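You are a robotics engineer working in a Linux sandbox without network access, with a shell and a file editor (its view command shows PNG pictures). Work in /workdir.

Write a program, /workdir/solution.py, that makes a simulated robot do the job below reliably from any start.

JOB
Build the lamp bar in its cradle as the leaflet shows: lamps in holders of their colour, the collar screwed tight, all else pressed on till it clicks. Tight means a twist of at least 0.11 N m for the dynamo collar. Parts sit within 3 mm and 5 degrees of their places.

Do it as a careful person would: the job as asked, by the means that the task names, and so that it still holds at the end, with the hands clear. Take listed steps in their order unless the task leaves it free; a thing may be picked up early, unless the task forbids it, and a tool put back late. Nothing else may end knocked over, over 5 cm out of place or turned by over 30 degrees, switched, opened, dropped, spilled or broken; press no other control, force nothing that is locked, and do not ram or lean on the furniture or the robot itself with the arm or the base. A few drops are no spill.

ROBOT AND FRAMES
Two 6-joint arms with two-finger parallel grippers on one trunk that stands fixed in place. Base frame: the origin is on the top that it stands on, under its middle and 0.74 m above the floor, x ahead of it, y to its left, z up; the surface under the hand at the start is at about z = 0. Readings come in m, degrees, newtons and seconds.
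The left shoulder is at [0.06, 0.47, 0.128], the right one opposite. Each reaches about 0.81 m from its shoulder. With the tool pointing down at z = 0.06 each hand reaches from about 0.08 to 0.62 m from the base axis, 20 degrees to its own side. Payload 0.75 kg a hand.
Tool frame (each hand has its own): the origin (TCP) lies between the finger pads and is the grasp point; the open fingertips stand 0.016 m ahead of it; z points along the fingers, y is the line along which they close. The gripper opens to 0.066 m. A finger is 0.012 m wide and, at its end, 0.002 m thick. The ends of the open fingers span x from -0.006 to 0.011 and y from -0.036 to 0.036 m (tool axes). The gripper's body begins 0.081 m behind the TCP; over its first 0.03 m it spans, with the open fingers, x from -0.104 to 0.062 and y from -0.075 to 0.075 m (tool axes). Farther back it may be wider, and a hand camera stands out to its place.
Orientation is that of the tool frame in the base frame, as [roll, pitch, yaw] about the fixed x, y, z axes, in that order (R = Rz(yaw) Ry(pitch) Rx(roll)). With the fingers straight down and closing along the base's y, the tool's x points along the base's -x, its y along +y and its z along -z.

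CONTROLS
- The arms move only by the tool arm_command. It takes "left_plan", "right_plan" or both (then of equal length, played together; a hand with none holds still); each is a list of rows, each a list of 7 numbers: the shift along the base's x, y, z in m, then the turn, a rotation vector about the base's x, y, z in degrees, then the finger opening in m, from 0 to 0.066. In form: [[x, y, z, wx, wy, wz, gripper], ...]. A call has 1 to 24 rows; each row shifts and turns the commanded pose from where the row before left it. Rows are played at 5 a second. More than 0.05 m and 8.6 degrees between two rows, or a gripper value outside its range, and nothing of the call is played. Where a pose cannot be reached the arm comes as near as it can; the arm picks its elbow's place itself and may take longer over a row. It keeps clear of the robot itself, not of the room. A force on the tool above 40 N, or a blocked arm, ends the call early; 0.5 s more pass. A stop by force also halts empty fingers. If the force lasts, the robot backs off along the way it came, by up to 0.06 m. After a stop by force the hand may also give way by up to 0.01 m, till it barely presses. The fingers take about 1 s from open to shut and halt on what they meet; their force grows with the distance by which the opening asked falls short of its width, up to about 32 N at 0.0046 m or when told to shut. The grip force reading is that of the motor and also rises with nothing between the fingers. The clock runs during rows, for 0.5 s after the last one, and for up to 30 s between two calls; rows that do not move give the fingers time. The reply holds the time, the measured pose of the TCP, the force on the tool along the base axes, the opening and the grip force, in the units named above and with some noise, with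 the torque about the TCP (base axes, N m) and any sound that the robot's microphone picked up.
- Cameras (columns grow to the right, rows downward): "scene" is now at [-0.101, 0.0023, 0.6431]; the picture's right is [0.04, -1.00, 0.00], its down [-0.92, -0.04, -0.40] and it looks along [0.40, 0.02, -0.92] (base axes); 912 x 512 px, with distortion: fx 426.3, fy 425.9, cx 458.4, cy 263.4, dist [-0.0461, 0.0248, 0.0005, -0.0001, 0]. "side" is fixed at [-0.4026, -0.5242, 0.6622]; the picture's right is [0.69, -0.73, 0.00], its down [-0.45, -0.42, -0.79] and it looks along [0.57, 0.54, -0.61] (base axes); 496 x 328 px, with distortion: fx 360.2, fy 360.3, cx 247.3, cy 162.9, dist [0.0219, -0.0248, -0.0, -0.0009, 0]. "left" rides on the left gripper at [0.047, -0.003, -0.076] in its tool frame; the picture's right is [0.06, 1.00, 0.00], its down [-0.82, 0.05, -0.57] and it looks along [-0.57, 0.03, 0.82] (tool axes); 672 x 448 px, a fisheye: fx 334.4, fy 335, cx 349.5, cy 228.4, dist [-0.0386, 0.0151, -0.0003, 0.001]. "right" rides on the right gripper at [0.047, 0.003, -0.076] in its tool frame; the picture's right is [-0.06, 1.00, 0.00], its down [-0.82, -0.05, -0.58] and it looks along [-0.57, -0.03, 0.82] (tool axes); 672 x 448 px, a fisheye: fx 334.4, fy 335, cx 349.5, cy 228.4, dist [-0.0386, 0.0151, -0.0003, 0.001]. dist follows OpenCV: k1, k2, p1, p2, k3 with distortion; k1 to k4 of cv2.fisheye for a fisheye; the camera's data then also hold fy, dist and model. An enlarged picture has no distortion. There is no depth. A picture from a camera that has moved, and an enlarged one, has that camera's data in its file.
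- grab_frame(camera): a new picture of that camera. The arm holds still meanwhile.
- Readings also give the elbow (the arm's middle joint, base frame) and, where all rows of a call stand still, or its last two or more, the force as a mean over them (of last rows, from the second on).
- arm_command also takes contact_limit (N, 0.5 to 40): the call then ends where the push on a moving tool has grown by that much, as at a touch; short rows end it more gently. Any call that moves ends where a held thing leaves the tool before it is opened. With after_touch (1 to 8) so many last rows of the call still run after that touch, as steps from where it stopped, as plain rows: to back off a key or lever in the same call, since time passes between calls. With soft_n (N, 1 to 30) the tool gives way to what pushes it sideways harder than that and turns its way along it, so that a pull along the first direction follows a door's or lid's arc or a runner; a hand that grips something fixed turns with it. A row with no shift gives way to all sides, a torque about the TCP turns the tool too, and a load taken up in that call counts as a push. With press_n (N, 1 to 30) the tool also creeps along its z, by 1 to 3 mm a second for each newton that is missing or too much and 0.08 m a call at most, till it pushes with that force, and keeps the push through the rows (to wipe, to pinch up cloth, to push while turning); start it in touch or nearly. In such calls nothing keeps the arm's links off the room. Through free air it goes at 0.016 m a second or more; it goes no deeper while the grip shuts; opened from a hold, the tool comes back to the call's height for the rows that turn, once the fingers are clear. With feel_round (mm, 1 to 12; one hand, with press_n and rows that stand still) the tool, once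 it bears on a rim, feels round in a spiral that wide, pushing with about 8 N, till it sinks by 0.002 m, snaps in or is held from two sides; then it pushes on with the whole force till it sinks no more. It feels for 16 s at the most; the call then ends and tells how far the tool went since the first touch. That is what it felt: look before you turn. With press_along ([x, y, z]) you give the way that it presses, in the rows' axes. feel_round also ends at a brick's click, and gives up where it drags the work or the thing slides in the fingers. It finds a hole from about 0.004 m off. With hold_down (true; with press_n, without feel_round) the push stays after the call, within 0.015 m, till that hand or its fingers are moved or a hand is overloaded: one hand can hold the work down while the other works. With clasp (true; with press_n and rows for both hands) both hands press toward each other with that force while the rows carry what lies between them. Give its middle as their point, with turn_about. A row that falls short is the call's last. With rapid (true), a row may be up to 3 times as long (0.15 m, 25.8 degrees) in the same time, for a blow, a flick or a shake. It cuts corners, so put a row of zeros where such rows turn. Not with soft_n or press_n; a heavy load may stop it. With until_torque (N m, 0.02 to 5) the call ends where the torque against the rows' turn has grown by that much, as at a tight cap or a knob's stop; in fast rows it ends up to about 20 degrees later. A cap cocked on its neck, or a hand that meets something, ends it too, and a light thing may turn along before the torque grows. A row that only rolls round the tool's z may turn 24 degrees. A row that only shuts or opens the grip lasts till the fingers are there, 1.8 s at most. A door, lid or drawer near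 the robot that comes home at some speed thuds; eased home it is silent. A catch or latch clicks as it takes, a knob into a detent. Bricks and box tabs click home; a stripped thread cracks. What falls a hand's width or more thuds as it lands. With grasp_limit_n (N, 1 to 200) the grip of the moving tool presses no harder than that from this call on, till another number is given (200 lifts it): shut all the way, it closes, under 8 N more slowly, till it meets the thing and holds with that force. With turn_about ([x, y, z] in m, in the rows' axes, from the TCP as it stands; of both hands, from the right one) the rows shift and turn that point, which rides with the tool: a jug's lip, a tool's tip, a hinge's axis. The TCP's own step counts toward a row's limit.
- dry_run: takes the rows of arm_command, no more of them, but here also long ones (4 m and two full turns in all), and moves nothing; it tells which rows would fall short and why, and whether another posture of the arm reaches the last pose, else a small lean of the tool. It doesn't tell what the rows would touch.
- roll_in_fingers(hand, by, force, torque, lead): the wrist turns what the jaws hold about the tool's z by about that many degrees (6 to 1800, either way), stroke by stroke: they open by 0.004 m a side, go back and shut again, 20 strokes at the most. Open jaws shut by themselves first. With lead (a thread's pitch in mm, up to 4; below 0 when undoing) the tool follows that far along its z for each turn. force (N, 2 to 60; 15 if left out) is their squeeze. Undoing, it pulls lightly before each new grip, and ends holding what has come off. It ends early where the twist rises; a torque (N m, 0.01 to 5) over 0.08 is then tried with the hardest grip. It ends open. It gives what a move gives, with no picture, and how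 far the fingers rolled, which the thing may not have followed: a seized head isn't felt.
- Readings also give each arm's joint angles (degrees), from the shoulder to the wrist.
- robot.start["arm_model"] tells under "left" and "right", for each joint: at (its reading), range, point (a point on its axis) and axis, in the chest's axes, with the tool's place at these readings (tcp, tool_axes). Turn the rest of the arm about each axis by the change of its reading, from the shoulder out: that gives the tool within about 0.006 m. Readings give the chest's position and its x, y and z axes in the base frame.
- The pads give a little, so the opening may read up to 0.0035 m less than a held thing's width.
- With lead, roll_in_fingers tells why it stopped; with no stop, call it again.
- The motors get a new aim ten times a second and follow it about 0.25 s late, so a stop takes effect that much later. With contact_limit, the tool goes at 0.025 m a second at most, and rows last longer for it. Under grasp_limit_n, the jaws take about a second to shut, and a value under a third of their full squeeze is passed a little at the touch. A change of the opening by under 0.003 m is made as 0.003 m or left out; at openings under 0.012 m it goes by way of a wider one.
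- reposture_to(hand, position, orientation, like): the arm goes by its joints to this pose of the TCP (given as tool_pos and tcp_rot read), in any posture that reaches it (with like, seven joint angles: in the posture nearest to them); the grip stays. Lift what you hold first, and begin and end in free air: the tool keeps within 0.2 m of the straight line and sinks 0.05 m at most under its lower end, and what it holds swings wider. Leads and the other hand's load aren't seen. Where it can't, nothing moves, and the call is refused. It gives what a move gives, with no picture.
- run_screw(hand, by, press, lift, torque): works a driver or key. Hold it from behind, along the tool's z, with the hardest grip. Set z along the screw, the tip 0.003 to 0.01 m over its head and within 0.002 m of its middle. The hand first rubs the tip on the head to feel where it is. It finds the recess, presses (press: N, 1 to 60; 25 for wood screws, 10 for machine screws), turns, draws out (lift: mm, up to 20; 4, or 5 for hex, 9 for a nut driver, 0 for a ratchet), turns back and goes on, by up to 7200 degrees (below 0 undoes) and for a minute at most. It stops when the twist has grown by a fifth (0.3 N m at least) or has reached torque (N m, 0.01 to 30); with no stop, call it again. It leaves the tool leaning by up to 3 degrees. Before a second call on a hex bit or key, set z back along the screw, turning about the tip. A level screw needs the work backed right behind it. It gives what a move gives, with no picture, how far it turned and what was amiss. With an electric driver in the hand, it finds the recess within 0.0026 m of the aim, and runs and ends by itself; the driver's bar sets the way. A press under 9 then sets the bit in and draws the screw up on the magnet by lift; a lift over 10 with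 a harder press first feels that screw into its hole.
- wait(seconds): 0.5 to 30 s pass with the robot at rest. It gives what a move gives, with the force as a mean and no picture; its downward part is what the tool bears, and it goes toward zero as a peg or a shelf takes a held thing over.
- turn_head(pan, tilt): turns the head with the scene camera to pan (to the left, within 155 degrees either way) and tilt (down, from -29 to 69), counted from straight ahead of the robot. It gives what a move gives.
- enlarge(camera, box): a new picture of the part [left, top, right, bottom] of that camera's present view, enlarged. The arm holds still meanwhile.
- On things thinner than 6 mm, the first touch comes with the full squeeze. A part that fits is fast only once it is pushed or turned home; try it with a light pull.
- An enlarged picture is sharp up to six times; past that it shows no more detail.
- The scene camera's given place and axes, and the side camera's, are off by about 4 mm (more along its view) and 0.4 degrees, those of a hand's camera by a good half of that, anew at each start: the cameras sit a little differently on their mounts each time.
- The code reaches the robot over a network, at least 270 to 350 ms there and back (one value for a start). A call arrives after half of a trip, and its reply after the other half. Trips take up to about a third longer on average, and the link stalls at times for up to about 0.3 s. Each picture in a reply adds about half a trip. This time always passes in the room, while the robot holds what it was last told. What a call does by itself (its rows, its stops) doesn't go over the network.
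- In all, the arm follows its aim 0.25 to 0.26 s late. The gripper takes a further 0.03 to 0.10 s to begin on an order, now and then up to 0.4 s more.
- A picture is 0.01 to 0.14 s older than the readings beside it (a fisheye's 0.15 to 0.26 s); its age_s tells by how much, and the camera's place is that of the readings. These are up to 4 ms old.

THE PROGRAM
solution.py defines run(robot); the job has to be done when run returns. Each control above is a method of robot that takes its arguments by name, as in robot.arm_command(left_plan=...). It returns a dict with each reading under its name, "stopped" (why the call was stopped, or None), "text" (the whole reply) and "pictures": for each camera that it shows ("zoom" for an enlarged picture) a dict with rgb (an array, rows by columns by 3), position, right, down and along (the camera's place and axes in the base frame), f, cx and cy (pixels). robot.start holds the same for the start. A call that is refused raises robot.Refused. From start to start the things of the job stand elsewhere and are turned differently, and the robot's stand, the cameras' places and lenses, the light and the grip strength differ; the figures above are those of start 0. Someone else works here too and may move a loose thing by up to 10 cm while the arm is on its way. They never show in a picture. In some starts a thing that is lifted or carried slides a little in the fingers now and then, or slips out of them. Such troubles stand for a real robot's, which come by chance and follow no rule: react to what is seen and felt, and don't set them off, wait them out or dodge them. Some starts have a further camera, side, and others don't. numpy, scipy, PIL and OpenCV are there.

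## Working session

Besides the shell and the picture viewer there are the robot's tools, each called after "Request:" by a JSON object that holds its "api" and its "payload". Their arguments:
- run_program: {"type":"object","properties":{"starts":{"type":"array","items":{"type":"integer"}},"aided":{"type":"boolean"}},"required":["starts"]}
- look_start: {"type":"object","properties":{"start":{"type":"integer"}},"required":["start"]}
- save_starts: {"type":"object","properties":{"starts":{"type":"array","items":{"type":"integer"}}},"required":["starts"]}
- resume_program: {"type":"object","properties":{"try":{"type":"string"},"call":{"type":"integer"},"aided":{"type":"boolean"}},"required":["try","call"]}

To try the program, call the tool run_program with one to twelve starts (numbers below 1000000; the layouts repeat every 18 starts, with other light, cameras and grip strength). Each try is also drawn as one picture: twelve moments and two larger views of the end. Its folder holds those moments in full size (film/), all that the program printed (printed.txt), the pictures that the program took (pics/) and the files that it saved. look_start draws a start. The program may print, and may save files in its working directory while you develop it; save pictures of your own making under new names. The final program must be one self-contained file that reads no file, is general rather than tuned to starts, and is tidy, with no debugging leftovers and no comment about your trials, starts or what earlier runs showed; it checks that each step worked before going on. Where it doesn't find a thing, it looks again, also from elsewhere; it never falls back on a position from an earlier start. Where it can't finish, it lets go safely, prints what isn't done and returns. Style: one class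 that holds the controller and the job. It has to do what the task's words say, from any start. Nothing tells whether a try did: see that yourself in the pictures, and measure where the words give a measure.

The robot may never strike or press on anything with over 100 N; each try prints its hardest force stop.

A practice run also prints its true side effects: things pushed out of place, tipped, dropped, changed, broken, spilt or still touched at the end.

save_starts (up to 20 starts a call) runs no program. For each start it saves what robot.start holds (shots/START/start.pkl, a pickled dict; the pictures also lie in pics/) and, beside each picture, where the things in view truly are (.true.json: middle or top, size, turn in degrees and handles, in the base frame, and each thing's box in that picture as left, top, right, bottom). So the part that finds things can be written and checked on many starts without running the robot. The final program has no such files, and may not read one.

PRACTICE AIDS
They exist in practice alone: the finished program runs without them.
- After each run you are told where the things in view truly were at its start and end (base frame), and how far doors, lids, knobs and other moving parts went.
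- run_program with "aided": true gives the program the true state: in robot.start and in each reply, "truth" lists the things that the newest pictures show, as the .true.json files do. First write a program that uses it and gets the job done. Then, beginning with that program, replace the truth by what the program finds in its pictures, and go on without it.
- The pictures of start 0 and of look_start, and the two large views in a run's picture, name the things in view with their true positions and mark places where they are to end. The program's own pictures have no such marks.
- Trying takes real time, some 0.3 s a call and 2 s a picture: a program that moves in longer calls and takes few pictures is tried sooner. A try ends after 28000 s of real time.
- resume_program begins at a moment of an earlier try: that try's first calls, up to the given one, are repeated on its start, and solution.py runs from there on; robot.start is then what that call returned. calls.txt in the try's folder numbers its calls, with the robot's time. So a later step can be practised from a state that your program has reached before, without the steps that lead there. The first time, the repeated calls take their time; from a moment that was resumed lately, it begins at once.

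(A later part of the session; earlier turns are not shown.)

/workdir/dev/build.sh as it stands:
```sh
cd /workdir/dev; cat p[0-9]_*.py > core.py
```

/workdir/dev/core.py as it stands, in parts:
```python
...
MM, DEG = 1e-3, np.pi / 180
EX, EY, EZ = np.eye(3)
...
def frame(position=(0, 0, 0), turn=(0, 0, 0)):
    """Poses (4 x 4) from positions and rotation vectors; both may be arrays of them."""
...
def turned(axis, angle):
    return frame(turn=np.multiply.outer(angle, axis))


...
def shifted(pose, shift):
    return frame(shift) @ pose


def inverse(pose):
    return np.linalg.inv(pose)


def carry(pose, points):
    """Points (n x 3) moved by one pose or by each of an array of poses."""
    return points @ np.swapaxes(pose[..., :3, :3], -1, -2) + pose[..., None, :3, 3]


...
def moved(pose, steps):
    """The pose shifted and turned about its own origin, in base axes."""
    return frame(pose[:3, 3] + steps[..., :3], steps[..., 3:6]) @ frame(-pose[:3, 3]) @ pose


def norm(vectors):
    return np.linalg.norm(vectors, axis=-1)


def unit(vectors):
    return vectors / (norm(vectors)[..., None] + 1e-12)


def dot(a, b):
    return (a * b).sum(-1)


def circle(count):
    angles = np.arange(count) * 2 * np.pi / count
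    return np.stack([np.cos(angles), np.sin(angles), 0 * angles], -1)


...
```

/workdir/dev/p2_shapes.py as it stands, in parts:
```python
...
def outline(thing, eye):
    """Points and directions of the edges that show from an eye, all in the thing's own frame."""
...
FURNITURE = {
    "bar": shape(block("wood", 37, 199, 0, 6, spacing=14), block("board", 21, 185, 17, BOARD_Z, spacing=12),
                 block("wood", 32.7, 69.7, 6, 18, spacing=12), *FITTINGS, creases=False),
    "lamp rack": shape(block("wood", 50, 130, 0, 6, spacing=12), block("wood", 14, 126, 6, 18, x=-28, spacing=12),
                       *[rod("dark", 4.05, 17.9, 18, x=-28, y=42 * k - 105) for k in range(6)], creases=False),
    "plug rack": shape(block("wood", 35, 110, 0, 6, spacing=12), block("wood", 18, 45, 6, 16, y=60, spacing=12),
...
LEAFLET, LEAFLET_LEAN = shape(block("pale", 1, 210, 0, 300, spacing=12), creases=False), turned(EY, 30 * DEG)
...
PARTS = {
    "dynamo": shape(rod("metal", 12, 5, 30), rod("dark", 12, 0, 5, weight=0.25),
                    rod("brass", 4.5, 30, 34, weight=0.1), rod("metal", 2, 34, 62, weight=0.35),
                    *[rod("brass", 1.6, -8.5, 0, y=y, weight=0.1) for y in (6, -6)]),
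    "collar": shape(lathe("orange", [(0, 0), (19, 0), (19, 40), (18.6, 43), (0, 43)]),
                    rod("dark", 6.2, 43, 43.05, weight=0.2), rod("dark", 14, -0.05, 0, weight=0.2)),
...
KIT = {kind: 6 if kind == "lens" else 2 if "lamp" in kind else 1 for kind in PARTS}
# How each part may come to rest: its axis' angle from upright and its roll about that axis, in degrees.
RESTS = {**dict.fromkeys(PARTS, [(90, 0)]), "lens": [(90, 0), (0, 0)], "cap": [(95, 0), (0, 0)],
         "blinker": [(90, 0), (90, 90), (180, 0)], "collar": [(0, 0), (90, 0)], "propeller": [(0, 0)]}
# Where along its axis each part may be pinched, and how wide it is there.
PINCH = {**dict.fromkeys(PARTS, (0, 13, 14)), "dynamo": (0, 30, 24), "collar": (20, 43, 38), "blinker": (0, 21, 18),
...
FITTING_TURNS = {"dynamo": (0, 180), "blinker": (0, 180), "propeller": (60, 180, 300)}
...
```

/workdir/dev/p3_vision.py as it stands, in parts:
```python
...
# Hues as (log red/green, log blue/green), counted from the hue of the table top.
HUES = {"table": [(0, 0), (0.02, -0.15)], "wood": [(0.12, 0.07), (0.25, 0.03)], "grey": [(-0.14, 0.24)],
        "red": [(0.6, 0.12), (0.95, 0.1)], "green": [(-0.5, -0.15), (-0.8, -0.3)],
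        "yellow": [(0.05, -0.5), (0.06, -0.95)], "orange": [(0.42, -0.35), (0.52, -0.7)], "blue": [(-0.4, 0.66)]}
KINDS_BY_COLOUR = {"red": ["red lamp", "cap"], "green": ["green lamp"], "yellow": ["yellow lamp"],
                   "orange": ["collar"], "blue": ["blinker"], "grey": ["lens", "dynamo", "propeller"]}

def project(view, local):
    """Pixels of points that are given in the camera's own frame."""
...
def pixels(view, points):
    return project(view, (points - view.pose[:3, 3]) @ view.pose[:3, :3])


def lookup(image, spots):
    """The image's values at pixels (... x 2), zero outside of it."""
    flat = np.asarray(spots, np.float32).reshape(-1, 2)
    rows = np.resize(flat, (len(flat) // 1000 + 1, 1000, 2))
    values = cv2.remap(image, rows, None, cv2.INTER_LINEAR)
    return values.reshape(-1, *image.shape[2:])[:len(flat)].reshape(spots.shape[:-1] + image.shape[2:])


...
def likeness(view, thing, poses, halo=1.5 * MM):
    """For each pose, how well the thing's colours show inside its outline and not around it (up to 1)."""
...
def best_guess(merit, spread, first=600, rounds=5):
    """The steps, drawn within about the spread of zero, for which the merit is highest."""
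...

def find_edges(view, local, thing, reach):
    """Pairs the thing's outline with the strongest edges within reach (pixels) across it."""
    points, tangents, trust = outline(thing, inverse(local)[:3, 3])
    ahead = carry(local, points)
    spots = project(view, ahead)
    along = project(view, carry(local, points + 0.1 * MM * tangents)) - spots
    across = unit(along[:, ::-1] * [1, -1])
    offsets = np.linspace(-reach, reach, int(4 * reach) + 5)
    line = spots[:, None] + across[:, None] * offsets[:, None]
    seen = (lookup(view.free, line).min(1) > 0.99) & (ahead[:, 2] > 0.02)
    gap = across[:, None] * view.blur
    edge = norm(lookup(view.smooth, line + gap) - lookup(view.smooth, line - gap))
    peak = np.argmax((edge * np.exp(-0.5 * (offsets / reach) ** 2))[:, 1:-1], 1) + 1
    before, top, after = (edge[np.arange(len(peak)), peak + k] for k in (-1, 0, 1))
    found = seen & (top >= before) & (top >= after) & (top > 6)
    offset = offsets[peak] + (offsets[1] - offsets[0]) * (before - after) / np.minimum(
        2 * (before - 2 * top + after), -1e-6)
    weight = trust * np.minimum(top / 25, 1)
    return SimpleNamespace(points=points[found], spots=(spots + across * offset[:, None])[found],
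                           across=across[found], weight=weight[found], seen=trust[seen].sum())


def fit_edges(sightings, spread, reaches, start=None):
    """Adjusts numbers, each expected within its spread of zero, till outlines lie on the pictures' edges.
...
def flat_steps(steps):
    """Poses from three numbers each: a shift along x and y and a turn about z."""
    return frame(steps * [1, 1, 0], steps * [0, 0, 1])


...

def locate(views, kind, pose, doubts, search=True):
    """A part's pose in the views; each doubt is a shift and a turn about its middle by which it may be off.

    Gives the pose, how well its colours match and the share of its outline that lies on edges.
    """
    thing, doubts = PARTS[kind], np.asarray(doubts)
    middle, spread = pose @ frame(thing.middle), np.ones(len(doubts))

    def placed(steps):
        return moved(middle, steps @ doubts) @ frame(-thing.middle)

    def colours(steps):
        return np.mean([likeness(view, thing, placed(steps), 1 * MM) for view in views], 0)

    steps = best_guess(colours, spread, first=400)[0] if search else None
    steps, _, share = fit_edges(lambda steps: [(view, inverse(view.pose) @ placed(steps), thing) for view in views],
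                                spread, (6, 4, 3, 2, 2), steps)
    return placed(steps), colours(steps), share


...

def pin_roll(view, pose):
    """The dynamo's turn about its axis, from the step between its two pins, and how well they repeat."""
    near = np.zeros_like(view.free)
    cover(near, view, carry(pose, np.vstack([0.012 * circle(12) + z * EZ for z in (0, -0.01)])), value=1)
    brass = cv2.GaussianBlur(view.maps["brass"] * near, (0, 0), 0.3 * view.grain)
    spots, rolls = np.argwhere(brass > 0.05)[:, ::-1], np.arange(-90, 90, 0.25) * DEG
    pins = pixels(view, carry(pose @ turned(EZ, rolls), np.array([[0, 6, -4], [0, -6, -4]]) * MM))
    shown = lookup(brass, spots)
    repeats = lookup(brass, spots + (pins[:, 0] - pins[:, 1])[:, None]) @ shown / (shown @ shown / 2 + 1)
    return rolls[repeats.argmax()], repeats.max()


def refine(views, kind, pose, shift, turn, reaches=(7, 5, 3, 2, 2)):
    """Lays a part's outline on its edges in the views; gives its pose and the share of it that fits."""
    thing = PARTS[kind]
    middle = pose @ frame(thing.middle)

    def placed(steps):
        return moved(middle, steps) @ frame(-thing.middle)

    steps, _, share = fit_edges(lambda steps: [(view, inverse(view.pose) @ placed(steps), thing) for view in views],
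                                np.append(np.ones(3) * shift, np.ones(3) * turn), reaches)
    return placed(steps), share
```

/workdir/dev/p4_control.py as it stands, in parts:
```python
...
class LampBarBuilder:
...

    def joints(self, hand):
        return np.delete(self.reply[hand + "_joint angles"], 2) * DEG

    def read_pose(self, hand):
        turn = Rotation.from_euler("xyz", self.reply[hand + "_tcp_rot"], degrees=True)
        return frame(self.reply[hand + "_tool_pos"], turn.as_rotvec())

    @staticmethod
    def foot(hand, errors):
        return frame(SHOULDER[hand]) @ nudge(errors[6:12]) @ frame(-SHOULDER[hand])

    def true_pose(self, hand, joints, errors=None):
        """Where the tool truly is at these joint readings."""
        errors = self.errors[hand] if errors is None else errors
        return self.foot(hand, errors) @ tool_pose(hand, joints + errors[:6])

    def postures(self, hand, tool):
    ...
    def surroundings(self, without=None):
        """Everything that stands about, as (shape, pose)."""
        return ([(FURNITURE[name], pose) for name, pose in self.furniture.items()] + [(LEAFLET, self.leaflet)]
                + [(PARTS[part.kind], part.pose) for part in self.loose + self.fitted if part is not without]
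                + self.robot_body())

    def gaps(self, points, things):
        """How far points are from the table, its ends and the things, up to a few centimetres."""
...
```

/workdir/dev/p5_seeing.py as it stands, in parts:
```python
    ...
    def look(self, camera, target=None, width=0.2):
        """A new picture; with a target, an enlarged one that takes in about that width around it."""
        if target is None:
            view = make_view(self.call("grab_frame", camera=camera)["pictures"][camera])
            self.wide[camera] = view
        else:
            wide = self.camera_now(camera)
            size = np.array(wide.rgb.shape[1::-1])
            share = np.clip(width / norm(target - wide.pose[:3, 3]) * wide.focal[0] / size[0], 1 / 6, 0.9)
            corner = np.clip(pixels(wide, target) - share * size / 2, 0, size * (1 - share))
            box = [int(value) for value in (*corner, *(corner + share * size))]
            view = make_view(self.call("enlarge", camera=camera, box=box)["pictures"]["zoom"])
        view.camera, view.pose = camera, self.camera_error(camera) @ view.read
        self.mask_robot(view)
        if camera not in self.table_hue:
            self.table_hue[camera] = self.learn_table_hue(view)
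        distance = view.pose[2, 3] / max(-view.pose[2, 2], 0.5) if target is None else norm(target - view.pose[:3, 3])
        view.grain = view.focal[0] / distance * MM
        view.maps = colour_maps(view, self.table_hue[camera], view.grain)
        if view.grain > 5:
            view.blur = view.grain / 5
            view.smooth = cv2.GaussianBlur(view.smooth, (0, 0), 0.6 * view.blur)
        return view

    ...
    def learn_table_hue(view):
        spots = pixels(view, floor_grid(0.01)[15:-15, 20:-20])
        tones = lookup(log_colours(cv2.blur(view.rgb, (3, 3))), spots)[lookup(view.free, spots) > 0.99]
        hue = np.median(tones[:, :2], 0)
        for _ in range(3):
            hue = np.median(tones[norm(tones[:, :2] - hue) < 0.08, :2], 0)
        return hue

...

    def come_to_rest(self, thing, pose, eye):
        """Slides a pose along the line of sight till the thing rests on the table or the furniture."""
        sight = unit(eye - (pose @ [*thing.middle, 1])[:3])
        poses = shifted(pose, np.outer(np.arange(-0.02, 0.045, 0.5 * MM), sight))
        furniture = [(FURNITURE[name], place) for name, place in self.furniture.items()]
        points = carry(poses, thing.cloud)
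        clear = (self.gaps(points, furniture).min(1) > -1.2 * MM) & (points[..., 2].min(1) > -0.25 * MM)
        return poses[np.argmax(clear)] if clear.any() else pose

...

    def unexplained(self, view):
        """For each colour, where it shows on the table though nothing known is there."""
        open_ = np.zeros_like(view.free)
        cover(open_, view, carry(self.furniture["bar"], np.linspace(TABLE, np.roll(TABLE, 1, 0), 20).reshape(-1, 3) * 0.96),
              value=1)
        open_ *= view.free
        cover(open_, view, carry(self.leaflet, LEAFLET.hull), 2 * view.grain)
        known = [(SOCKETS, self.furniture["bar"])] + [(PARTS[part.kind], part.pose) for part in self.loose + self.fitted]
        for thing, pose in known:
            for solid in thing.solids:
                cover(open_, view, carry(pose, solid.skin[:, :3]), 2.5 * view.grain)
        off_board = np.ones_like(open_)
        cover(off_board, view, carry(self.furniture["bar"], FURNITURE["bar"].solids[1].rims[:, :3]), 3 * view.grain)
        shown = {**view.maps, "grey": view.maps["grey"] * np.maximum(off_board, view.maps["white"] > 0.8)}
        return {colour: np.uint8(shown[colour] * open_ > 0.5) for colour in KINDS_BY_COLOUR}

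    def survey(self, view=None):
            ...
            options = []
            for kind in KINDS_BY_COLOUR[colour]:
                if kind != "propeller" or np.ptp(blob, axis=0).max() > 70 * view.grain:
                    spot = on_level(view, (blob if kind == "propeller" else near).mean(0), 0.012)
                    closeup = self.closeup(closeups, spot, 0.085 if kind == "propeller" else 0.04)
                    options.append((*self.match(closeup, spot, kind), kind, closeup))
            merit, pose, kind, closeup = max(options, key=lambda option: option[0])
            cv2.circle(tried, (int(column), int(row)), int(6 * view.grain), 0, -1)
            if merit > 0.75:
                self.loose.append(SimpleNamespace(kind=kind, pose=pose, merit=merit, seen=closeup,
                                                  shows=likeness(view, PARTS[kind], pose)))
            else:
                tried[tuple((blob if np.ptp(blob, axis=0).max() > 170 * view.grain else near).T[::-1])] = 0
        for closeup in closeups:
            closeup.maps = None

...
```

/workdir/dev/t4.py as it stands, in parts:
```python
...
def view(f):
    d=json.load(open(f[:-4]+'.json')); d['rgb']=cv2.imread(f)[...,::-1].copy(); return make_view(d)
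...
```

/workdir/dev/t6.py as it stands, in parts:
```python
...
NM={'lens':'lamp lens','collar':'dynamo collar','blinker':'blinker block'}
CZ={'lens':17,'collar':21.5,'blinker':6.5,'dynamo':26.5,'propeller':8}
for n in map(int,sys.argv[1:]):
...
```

View /tmp/a.png

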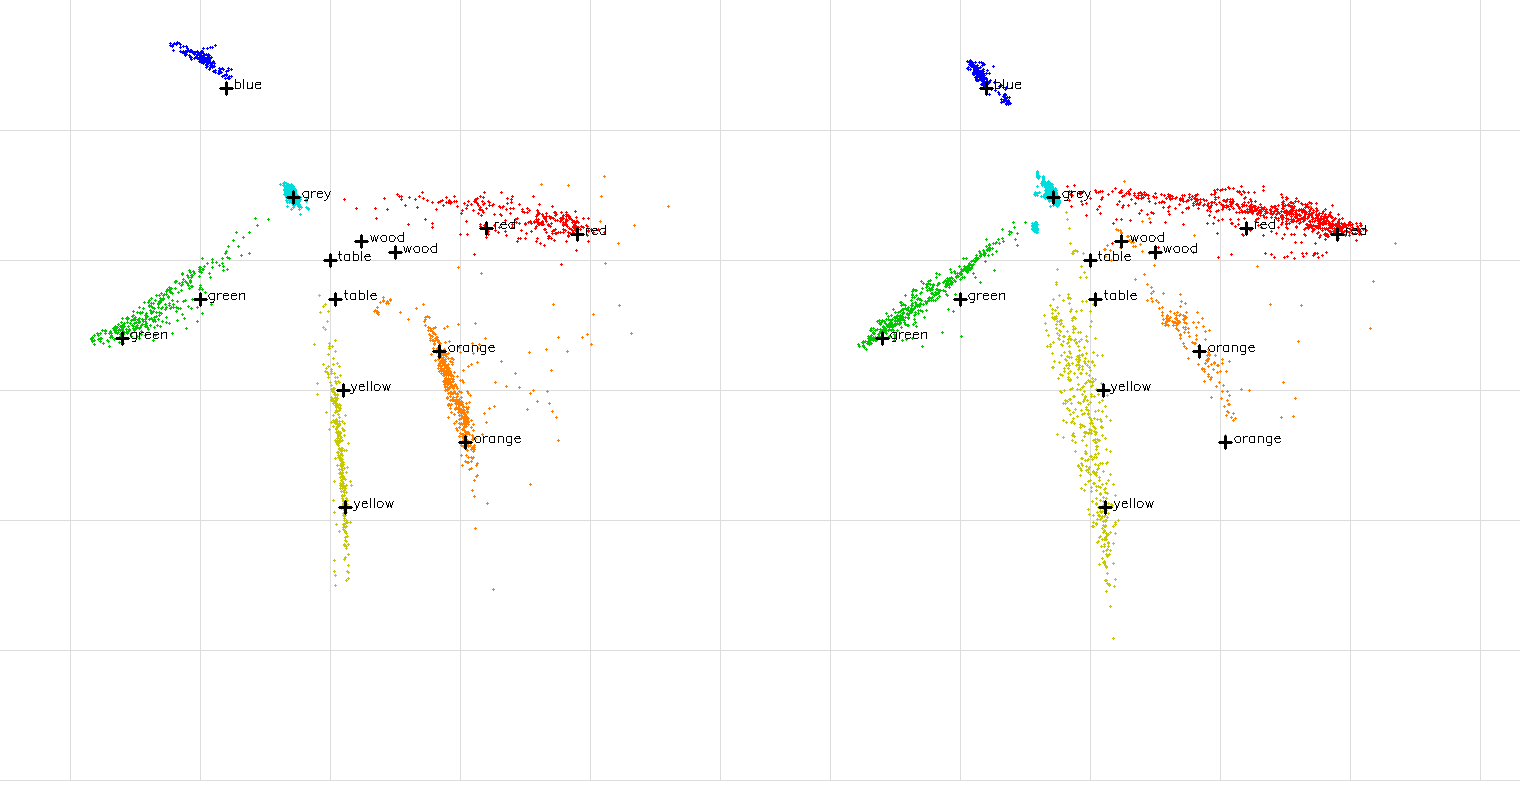

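```bash
cd /workdir/dev; python - <<'E'
s=open('p3_vision.py').read()
a=s.index('HUES = {'); b=s.index('KINDS_BY_COLOUR')
s=s[:a]+'''HUES = {"table": [(0, 0), (0.02, -0.15)], "wood": [(0.12, 0.07), (0.25, 0.03)], "grey": [(-0.14, 0.24)],
        "red": [(0.35, 0.24), (0.6, 0.15), (0.95, 0.1)], "green": [(-0.43, -0.03), (-0.8, -0.3)],
        "yellow": [(-0.1, -0.35), (0.03, -0.5), (0.06, -0.95)], "blue": [(-0.4, 0.66)],
        "orange": [(0.22, -0.2), (0.42, -0.35), (0.52, -0.7)]}
'''+s[b:]
s=s.replace('''def find_edges(view, local, thing, reach):
    """Pairs the thing's outline with the strongest edges within reach (pixels) across it."""
    points, tangents, trust = outline(thing, inverse(local)[:3, 3])
    ahead = carry(local, points)
    spots = project(view, ahead)
    along = project(view, carry(local, points + 0.1 * MM * tangents)) - spots
    across = unit(along[:, ::-1] * [1, -1])
''','''def drawn_outline(view, local, thing):
    """The outline's points, their pixels, the directions across it there and how sure each is to show."""
    points, tangents, trust = outline(thing, inverse(local)[:3, 3])
    spots = project(view, carry(local, points))
    along = project(view, carry(local, points + 0.1 * MM * tangents)) - spots
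    return points, spots, unit(along[:, ::-1] * [1, -1]), trust * (carry(local, points)[:, 2] > 0.02)


def edge_merit(view, thing, pose):
    """A function that tells, for poses near the given one, how much of the outline lies on edges (up to 1)."""
    points, _, across, trust = drawn_outline(view, inverse(view.pose) @ pose, thing)
    points, across, trust = (values[::len(points) // 150 + 1] for values in (points, across, trust))
    step = across * max(0.45 * view.grain, 1)

    def merit(poses):
        spots = pixels(view, carry(poses, points))
        ahead, behind = lookup(view.soft, spots + step), lookup(view.soft, spots - step)
        edge, seen = norm(ahead - behind) / (norm(ahead + behind) / 2 + 60), lookup(view.free, spots) * trust
        return dot(seen, 1 - np.exp(-edge / 0.09)) / (seen.sum(-1) + 0.1 * trust.sum() + 1e-6) * 1.1

    return merit


def find_edges(view, local, thing, reach):
    """Pairs the thing's outline with the strongest edges within reach (pixels) across it."""
    points, spots, across, trust = drawn_outline(view, local, thing)
''')
s=s.replace("seen = (lookup(view.free, line).min(1) > 0.99) & (ahead[:, 2] > 0.02)","seen = lookup(view.free, line).min(1) > 0.99")
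a=s.index('def locate('); b=s.index('def pin_roll')
s=s[:a]+'''def locate(views, kind, pose, doubts, first=600):
    """A part's pose in the views, and its merit (up to 2) by colours and edges.

    Each doubt is a shift and a turn about the part's middle by which the given pose may be off.
    """
    thing, spread = PARTS[kind], np.ones(len(doubts))
    middle, edges = pose @ frame(thing.middle), [edge_merit(view, thing, pose) for view in views]
    shown = np.array([lookup(view.free, pixels(view, carry(pose, thing.cloud))).mean() + 0.01 for view in views])

    def placed(steps):
        return moved(middle, steps @ doubts) @ frame(-thing.middle)

    def merit(steps):
        poses = placed(steps)
        return shown @ [likeness(view, thing, poses) + edge(poses) for view, edge in zip(views, edges)] / shown.sum()

    steps = best_guess(merit, spread, first)[0]
    steps = fit_edges(lambda steps: [(view, inverse(view.pose) @ placed(steps), thing) for view in views],
                      spread, (4, 3, 2), steps)[0]
    edges = [edge_merit(view, thing, placed(steps)) for view in views]
    return placed(steps), merit(steps) - 0.004 * steps @ steps


def doubts(shifts=(), turns=()):
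    return np.array([[*shift, 0, 0, 0] for shift in shifts] + [[0, 0, 0, *turn] for turn in turns])


'''+s[b:s.index('def refine(')].rstrip('\n')+'\n\n\n'
open('p3_vision.py','w').write(s)

s=open('p5_seeing.py').read()
s=s.replace('''        if view.grain > 5:
            view.blur = view.grain / 5
            view.smooth = cv2.GaussianBlur(view.smooth, (0, 0), 0.6 * view.blur)
''','''        view.soft = cv2.GaussianBlur(view.smooth, (0, 0), 0.3 * view.grain)
        if view.grain > 5:
            view.blur = view.grain / 5
            view.smooth = cv2.GaussianBlur(view.smooth, (0, 0), 0.6 * view.blur)
''')
s=s.replace('''    @staticmethod
    def learn_table_hue(view):''','''    def learn_table_hue(self, view):''').replace('''        hue = np.median(tones[:, :2], 0)
        for _ in range(3):
            hue = np.median(tones[norm(tones[:, :2] - hue) < 0.08, :2], 0)
''','''        hue = self.table_hue.get("scene", np.median(tones[:, :2], 0))
        for reach in 0.14, 0.1, 0.08, 0.08:
            hue = np.median(np.vstack([hue, tones[norm(tones[:, :2] - hue) < reach, :2]]), 0)
''')
a=s.index('    def come_to_rest'); b=s.index('    def unexplained')
s=s[:a]+'''    def fixtures(self):
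        return [(FURNITURE[name], pose) for name, pose in self.furniture.items()]

    def come_to_rest(self, thing, pose, eye):
        """Slides a pose along the line of sight till the thing rests on the table or the furniture."""
        sight = unit(eye - (pose @ [*thing.middle, 1])[:3])
        poses = shifted(pose, np.outer(np.arange(-0.02, 0.045, 0.5 * MM), sight))
        points = carry(poses, thing.cloud)
        clear = (self.gaps(points, self.fixtures()).min(1) > -1.2 * MM) & (points[..., 2].min(1) > -0.25 * MM)
        return poses[np.argmax(clear)] if clear.any() else pose

    def may_lean(self, thing, pose):
        """Whether a thing lies so near to an edge of the furniture that it may be propped up on it."""
        feet = (carry(pose, thing.cloud) * [1, 1, 0])[::3, None] + 2 * MM * circle(6)
        heights = np.arange(3, 30, 3) * MM
        solid = self.gaps(feet.reshape(-1, 1, 3) + heights[:, None] * EZ, self.fixtures()) < 0
        return np.ptp(solid.sum(1)) > 0

    def rest_doubts(self, kind, pose, shift, turn):
        """The ways in which a resting part's pose may be off."""
        axis, leans = pose[:3, 2], self.may_lean(PARTS[kind], pose)
        if abs(axis[2]) > 0.7:
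            turns = [turn * axis] * (kind in FITTING_TURNS) + [7 * DEG * EX, 7 * DEG * EY] * leans
        else:
            roll = 45 * DEG * (kind == "dynamo") + 8 * DEG * (kind == "blinker" and leans)
            turns = [turn * EZ, (7 if leans else 0.3) * DEG * unit(np.cross(EZ, axis)), roll * axis]
        return doubts(np.diag([shift, shift, shift * (0.8 if leans else 0.4)]), [way for way in turns if way.any()])

    def match(self, view, spot, kind):
        """The resting pose in which a kind of part best explains what shows near a spot, and its merit."""
        thing, eye = PARTS[kind], view.pose[:3, 3]
        options = []
        for tilt, roll, odds in RESTS[kind]:
            rest = turned(EY, tilt * DEG) @ turned(EZ, roll * DEG) @ frame(-thing.middle)
            height = -carry(rest, thing.hull)[:, 2].min()
            place = spot + (eye - spot) * (height - spot[2]) / (eye[2] - spot[2])
            for heading in np.arange(4 if 45 < tilt < 135 else 1) * 90 * DEG:
                def poses(steps):
                    return frame(place) @ flat_steps(steps + [0, 0, heading]) @ rest

                steps, merit = best_guess(lambda steps: likeness(view, thing, poses(steps)),
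                                          (5 * MM, 5 * MM, 30 * DEG), first=150, rounds=3)
                options.append((merit + odds, odds, poses(steps)))
        options.sort(key=lambda option: -option[0])
        results = []
        for merit, odds, pose in options[:4]:
            if merit > options[0][0] - 0.2:
                pose = self.come_to_rest(thing, pose, eye)
                pose, merit = locate([view], kind, pose, self.rest_doubts(kind, pose, 1.5 * MM, 8 * DEG), first=300)
                results.append((merit + odds, self.come_to_rest(thing, pose, eye)))
        return max(results, key=lambda result: result[0])

'''+s[b:]
s=s.replace("if merit > 0.75:","if merit > 0.9:")
open('p5_seeing.py','w').write(s)
s=open('p2_shapes.py').read()
a=s.index('# How each part may come to rest'); b=s.index('# Where along its axis')
s=s[:a]+'''# How each part may come to rest: its axis' angle from upright and its roll about that axis, in degrees,
# and what is taken off the merit of such a pose for being unlikely.
RESTS = {**dict.fromkeys(PARTS, [(90, 0, 0)]), "lens": [(90, 0, 0), (0, 0, -0.1)], "cap": [(91, 0, 0), (0, 0, -0.1)],
         "blinker": [(90, 0, 0), (90, 90, 0), (180, 0, -0.1)], "propeller": [(0, 0, 0)],
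         "collar": [(0, 0, 0), (90, 0, -0.1), (180, 0, -0.1)]}
'''+s[b:]
open('p2_shapes.py','w').write(s)
s=open('p4_control.py').read()
s=s.replace("return ([(FURNITURE[name], pose) for name, pose in self.furniture.items()] + [(LEAFLET, self.leaflet)]","return (self.fixtures() + [(LEAFLET, self.leaflet)]")
open('p4_control.py','w').write(s)
s=open('t6.py').read()
s=s.replace("'blinker':6.5","'blinker':8.3")
open('t6.py','w').write(s)
E
sh build.sh; export OMP_NUM_THREADS=1 OPENBLAS_NUM_THREADS=1; (timeout 570 python t6.py 0 1 2 3 4 5 6 7 8 > /tmp/o1 2>&1 &  timeout 570 python t6.py 9 10 11 12 13 14 15 16 17 > /tmp/o2 2>&1; wait); cat /tmp/o1 /tmp/o2
```

```text
Traceback (most recent call last):
  File "/workdir/dev/t6.py", line 7, in <module>
    t=time.time(); F=Fake(n); b=LampBarBuilder(F); b.map_workplace(); b.survey(); T=truth(n); v=b.wide['scene']
                                                                      ~~~~~~~~^^
  File "/workdir/dev/core.py", line 1128, in survey
    options.append((*self.match(closeup, spot, kind), kind, closeup))
                     ~~~~~~~~~~^^^^^^^^^^^^^^^^^^^^^
  File "/workdir/dev/core.py", line 1088, in match
    pose, merit = locate([view], kind, pose, self.rest_doubts(kind, pose, 1.5 * MM, 8 * DEG), first=300)
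                                             ~~~~~~~~~~~~~~~~^^^^^^^^^^^^^^^^^^^^^^^^^^^^^^^
  File "/workdir/dev/core.py", line 1062, in rest_doubts
    turns = [turn * axis] * (kind in FITTING_TURNS) + [7 * DEG * EX, 7 * DEG * EY] * leans
                                                      ~~~~~~~~~~~~~~~~~~~~~~~~~~~~~^~~~~~~
TypeError: can't multiply sequence by non-int of type 'numpy.bool'
Traceback (most recent call last):
  File "/workdir/dev/t6.py", line 7, in <module>
    t=time.time(); F=Fake(n); b=LampBarBuilder(F); b.map_workplace(); b.survey(); T=truth(n); v=b.wide['scene']
                                                                      ~~~~~~~~^^
  File "/workdir/dev/core.py", line 1128, in survey
    options.append((*self.match(closeup, spot, kind), kind, closeup))
                     ~~~~~~~~~~^^^^^^^^^^^^^^^^^^^^^
  File "/workdir/dev/core.py", line 1088, in match
    pose, merit = locate([view], kind, pose, self.rest_doubts(kind, pose, 1.5 * MM, 8 * DEG), first=300)
                                             ~~~~~~~~~~~~~~~~^^^^^^^^^^^^^^^^^^^^^^^^^^^^^^^
  File "/workdir/dev/core.py", line 1062, in rest_doubts
    turns = [turn * axis] * (kind in FITTING_TURNS) + [7 * DEG * EX, 7 * DEG * EY] * leans
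                                                      ~~~~~~~~~~~~~~~~~~~~~~~~~~~~~^~~~~~~
TypeError: can't multiply sequence by non-int of type 'numpy.bool'
```

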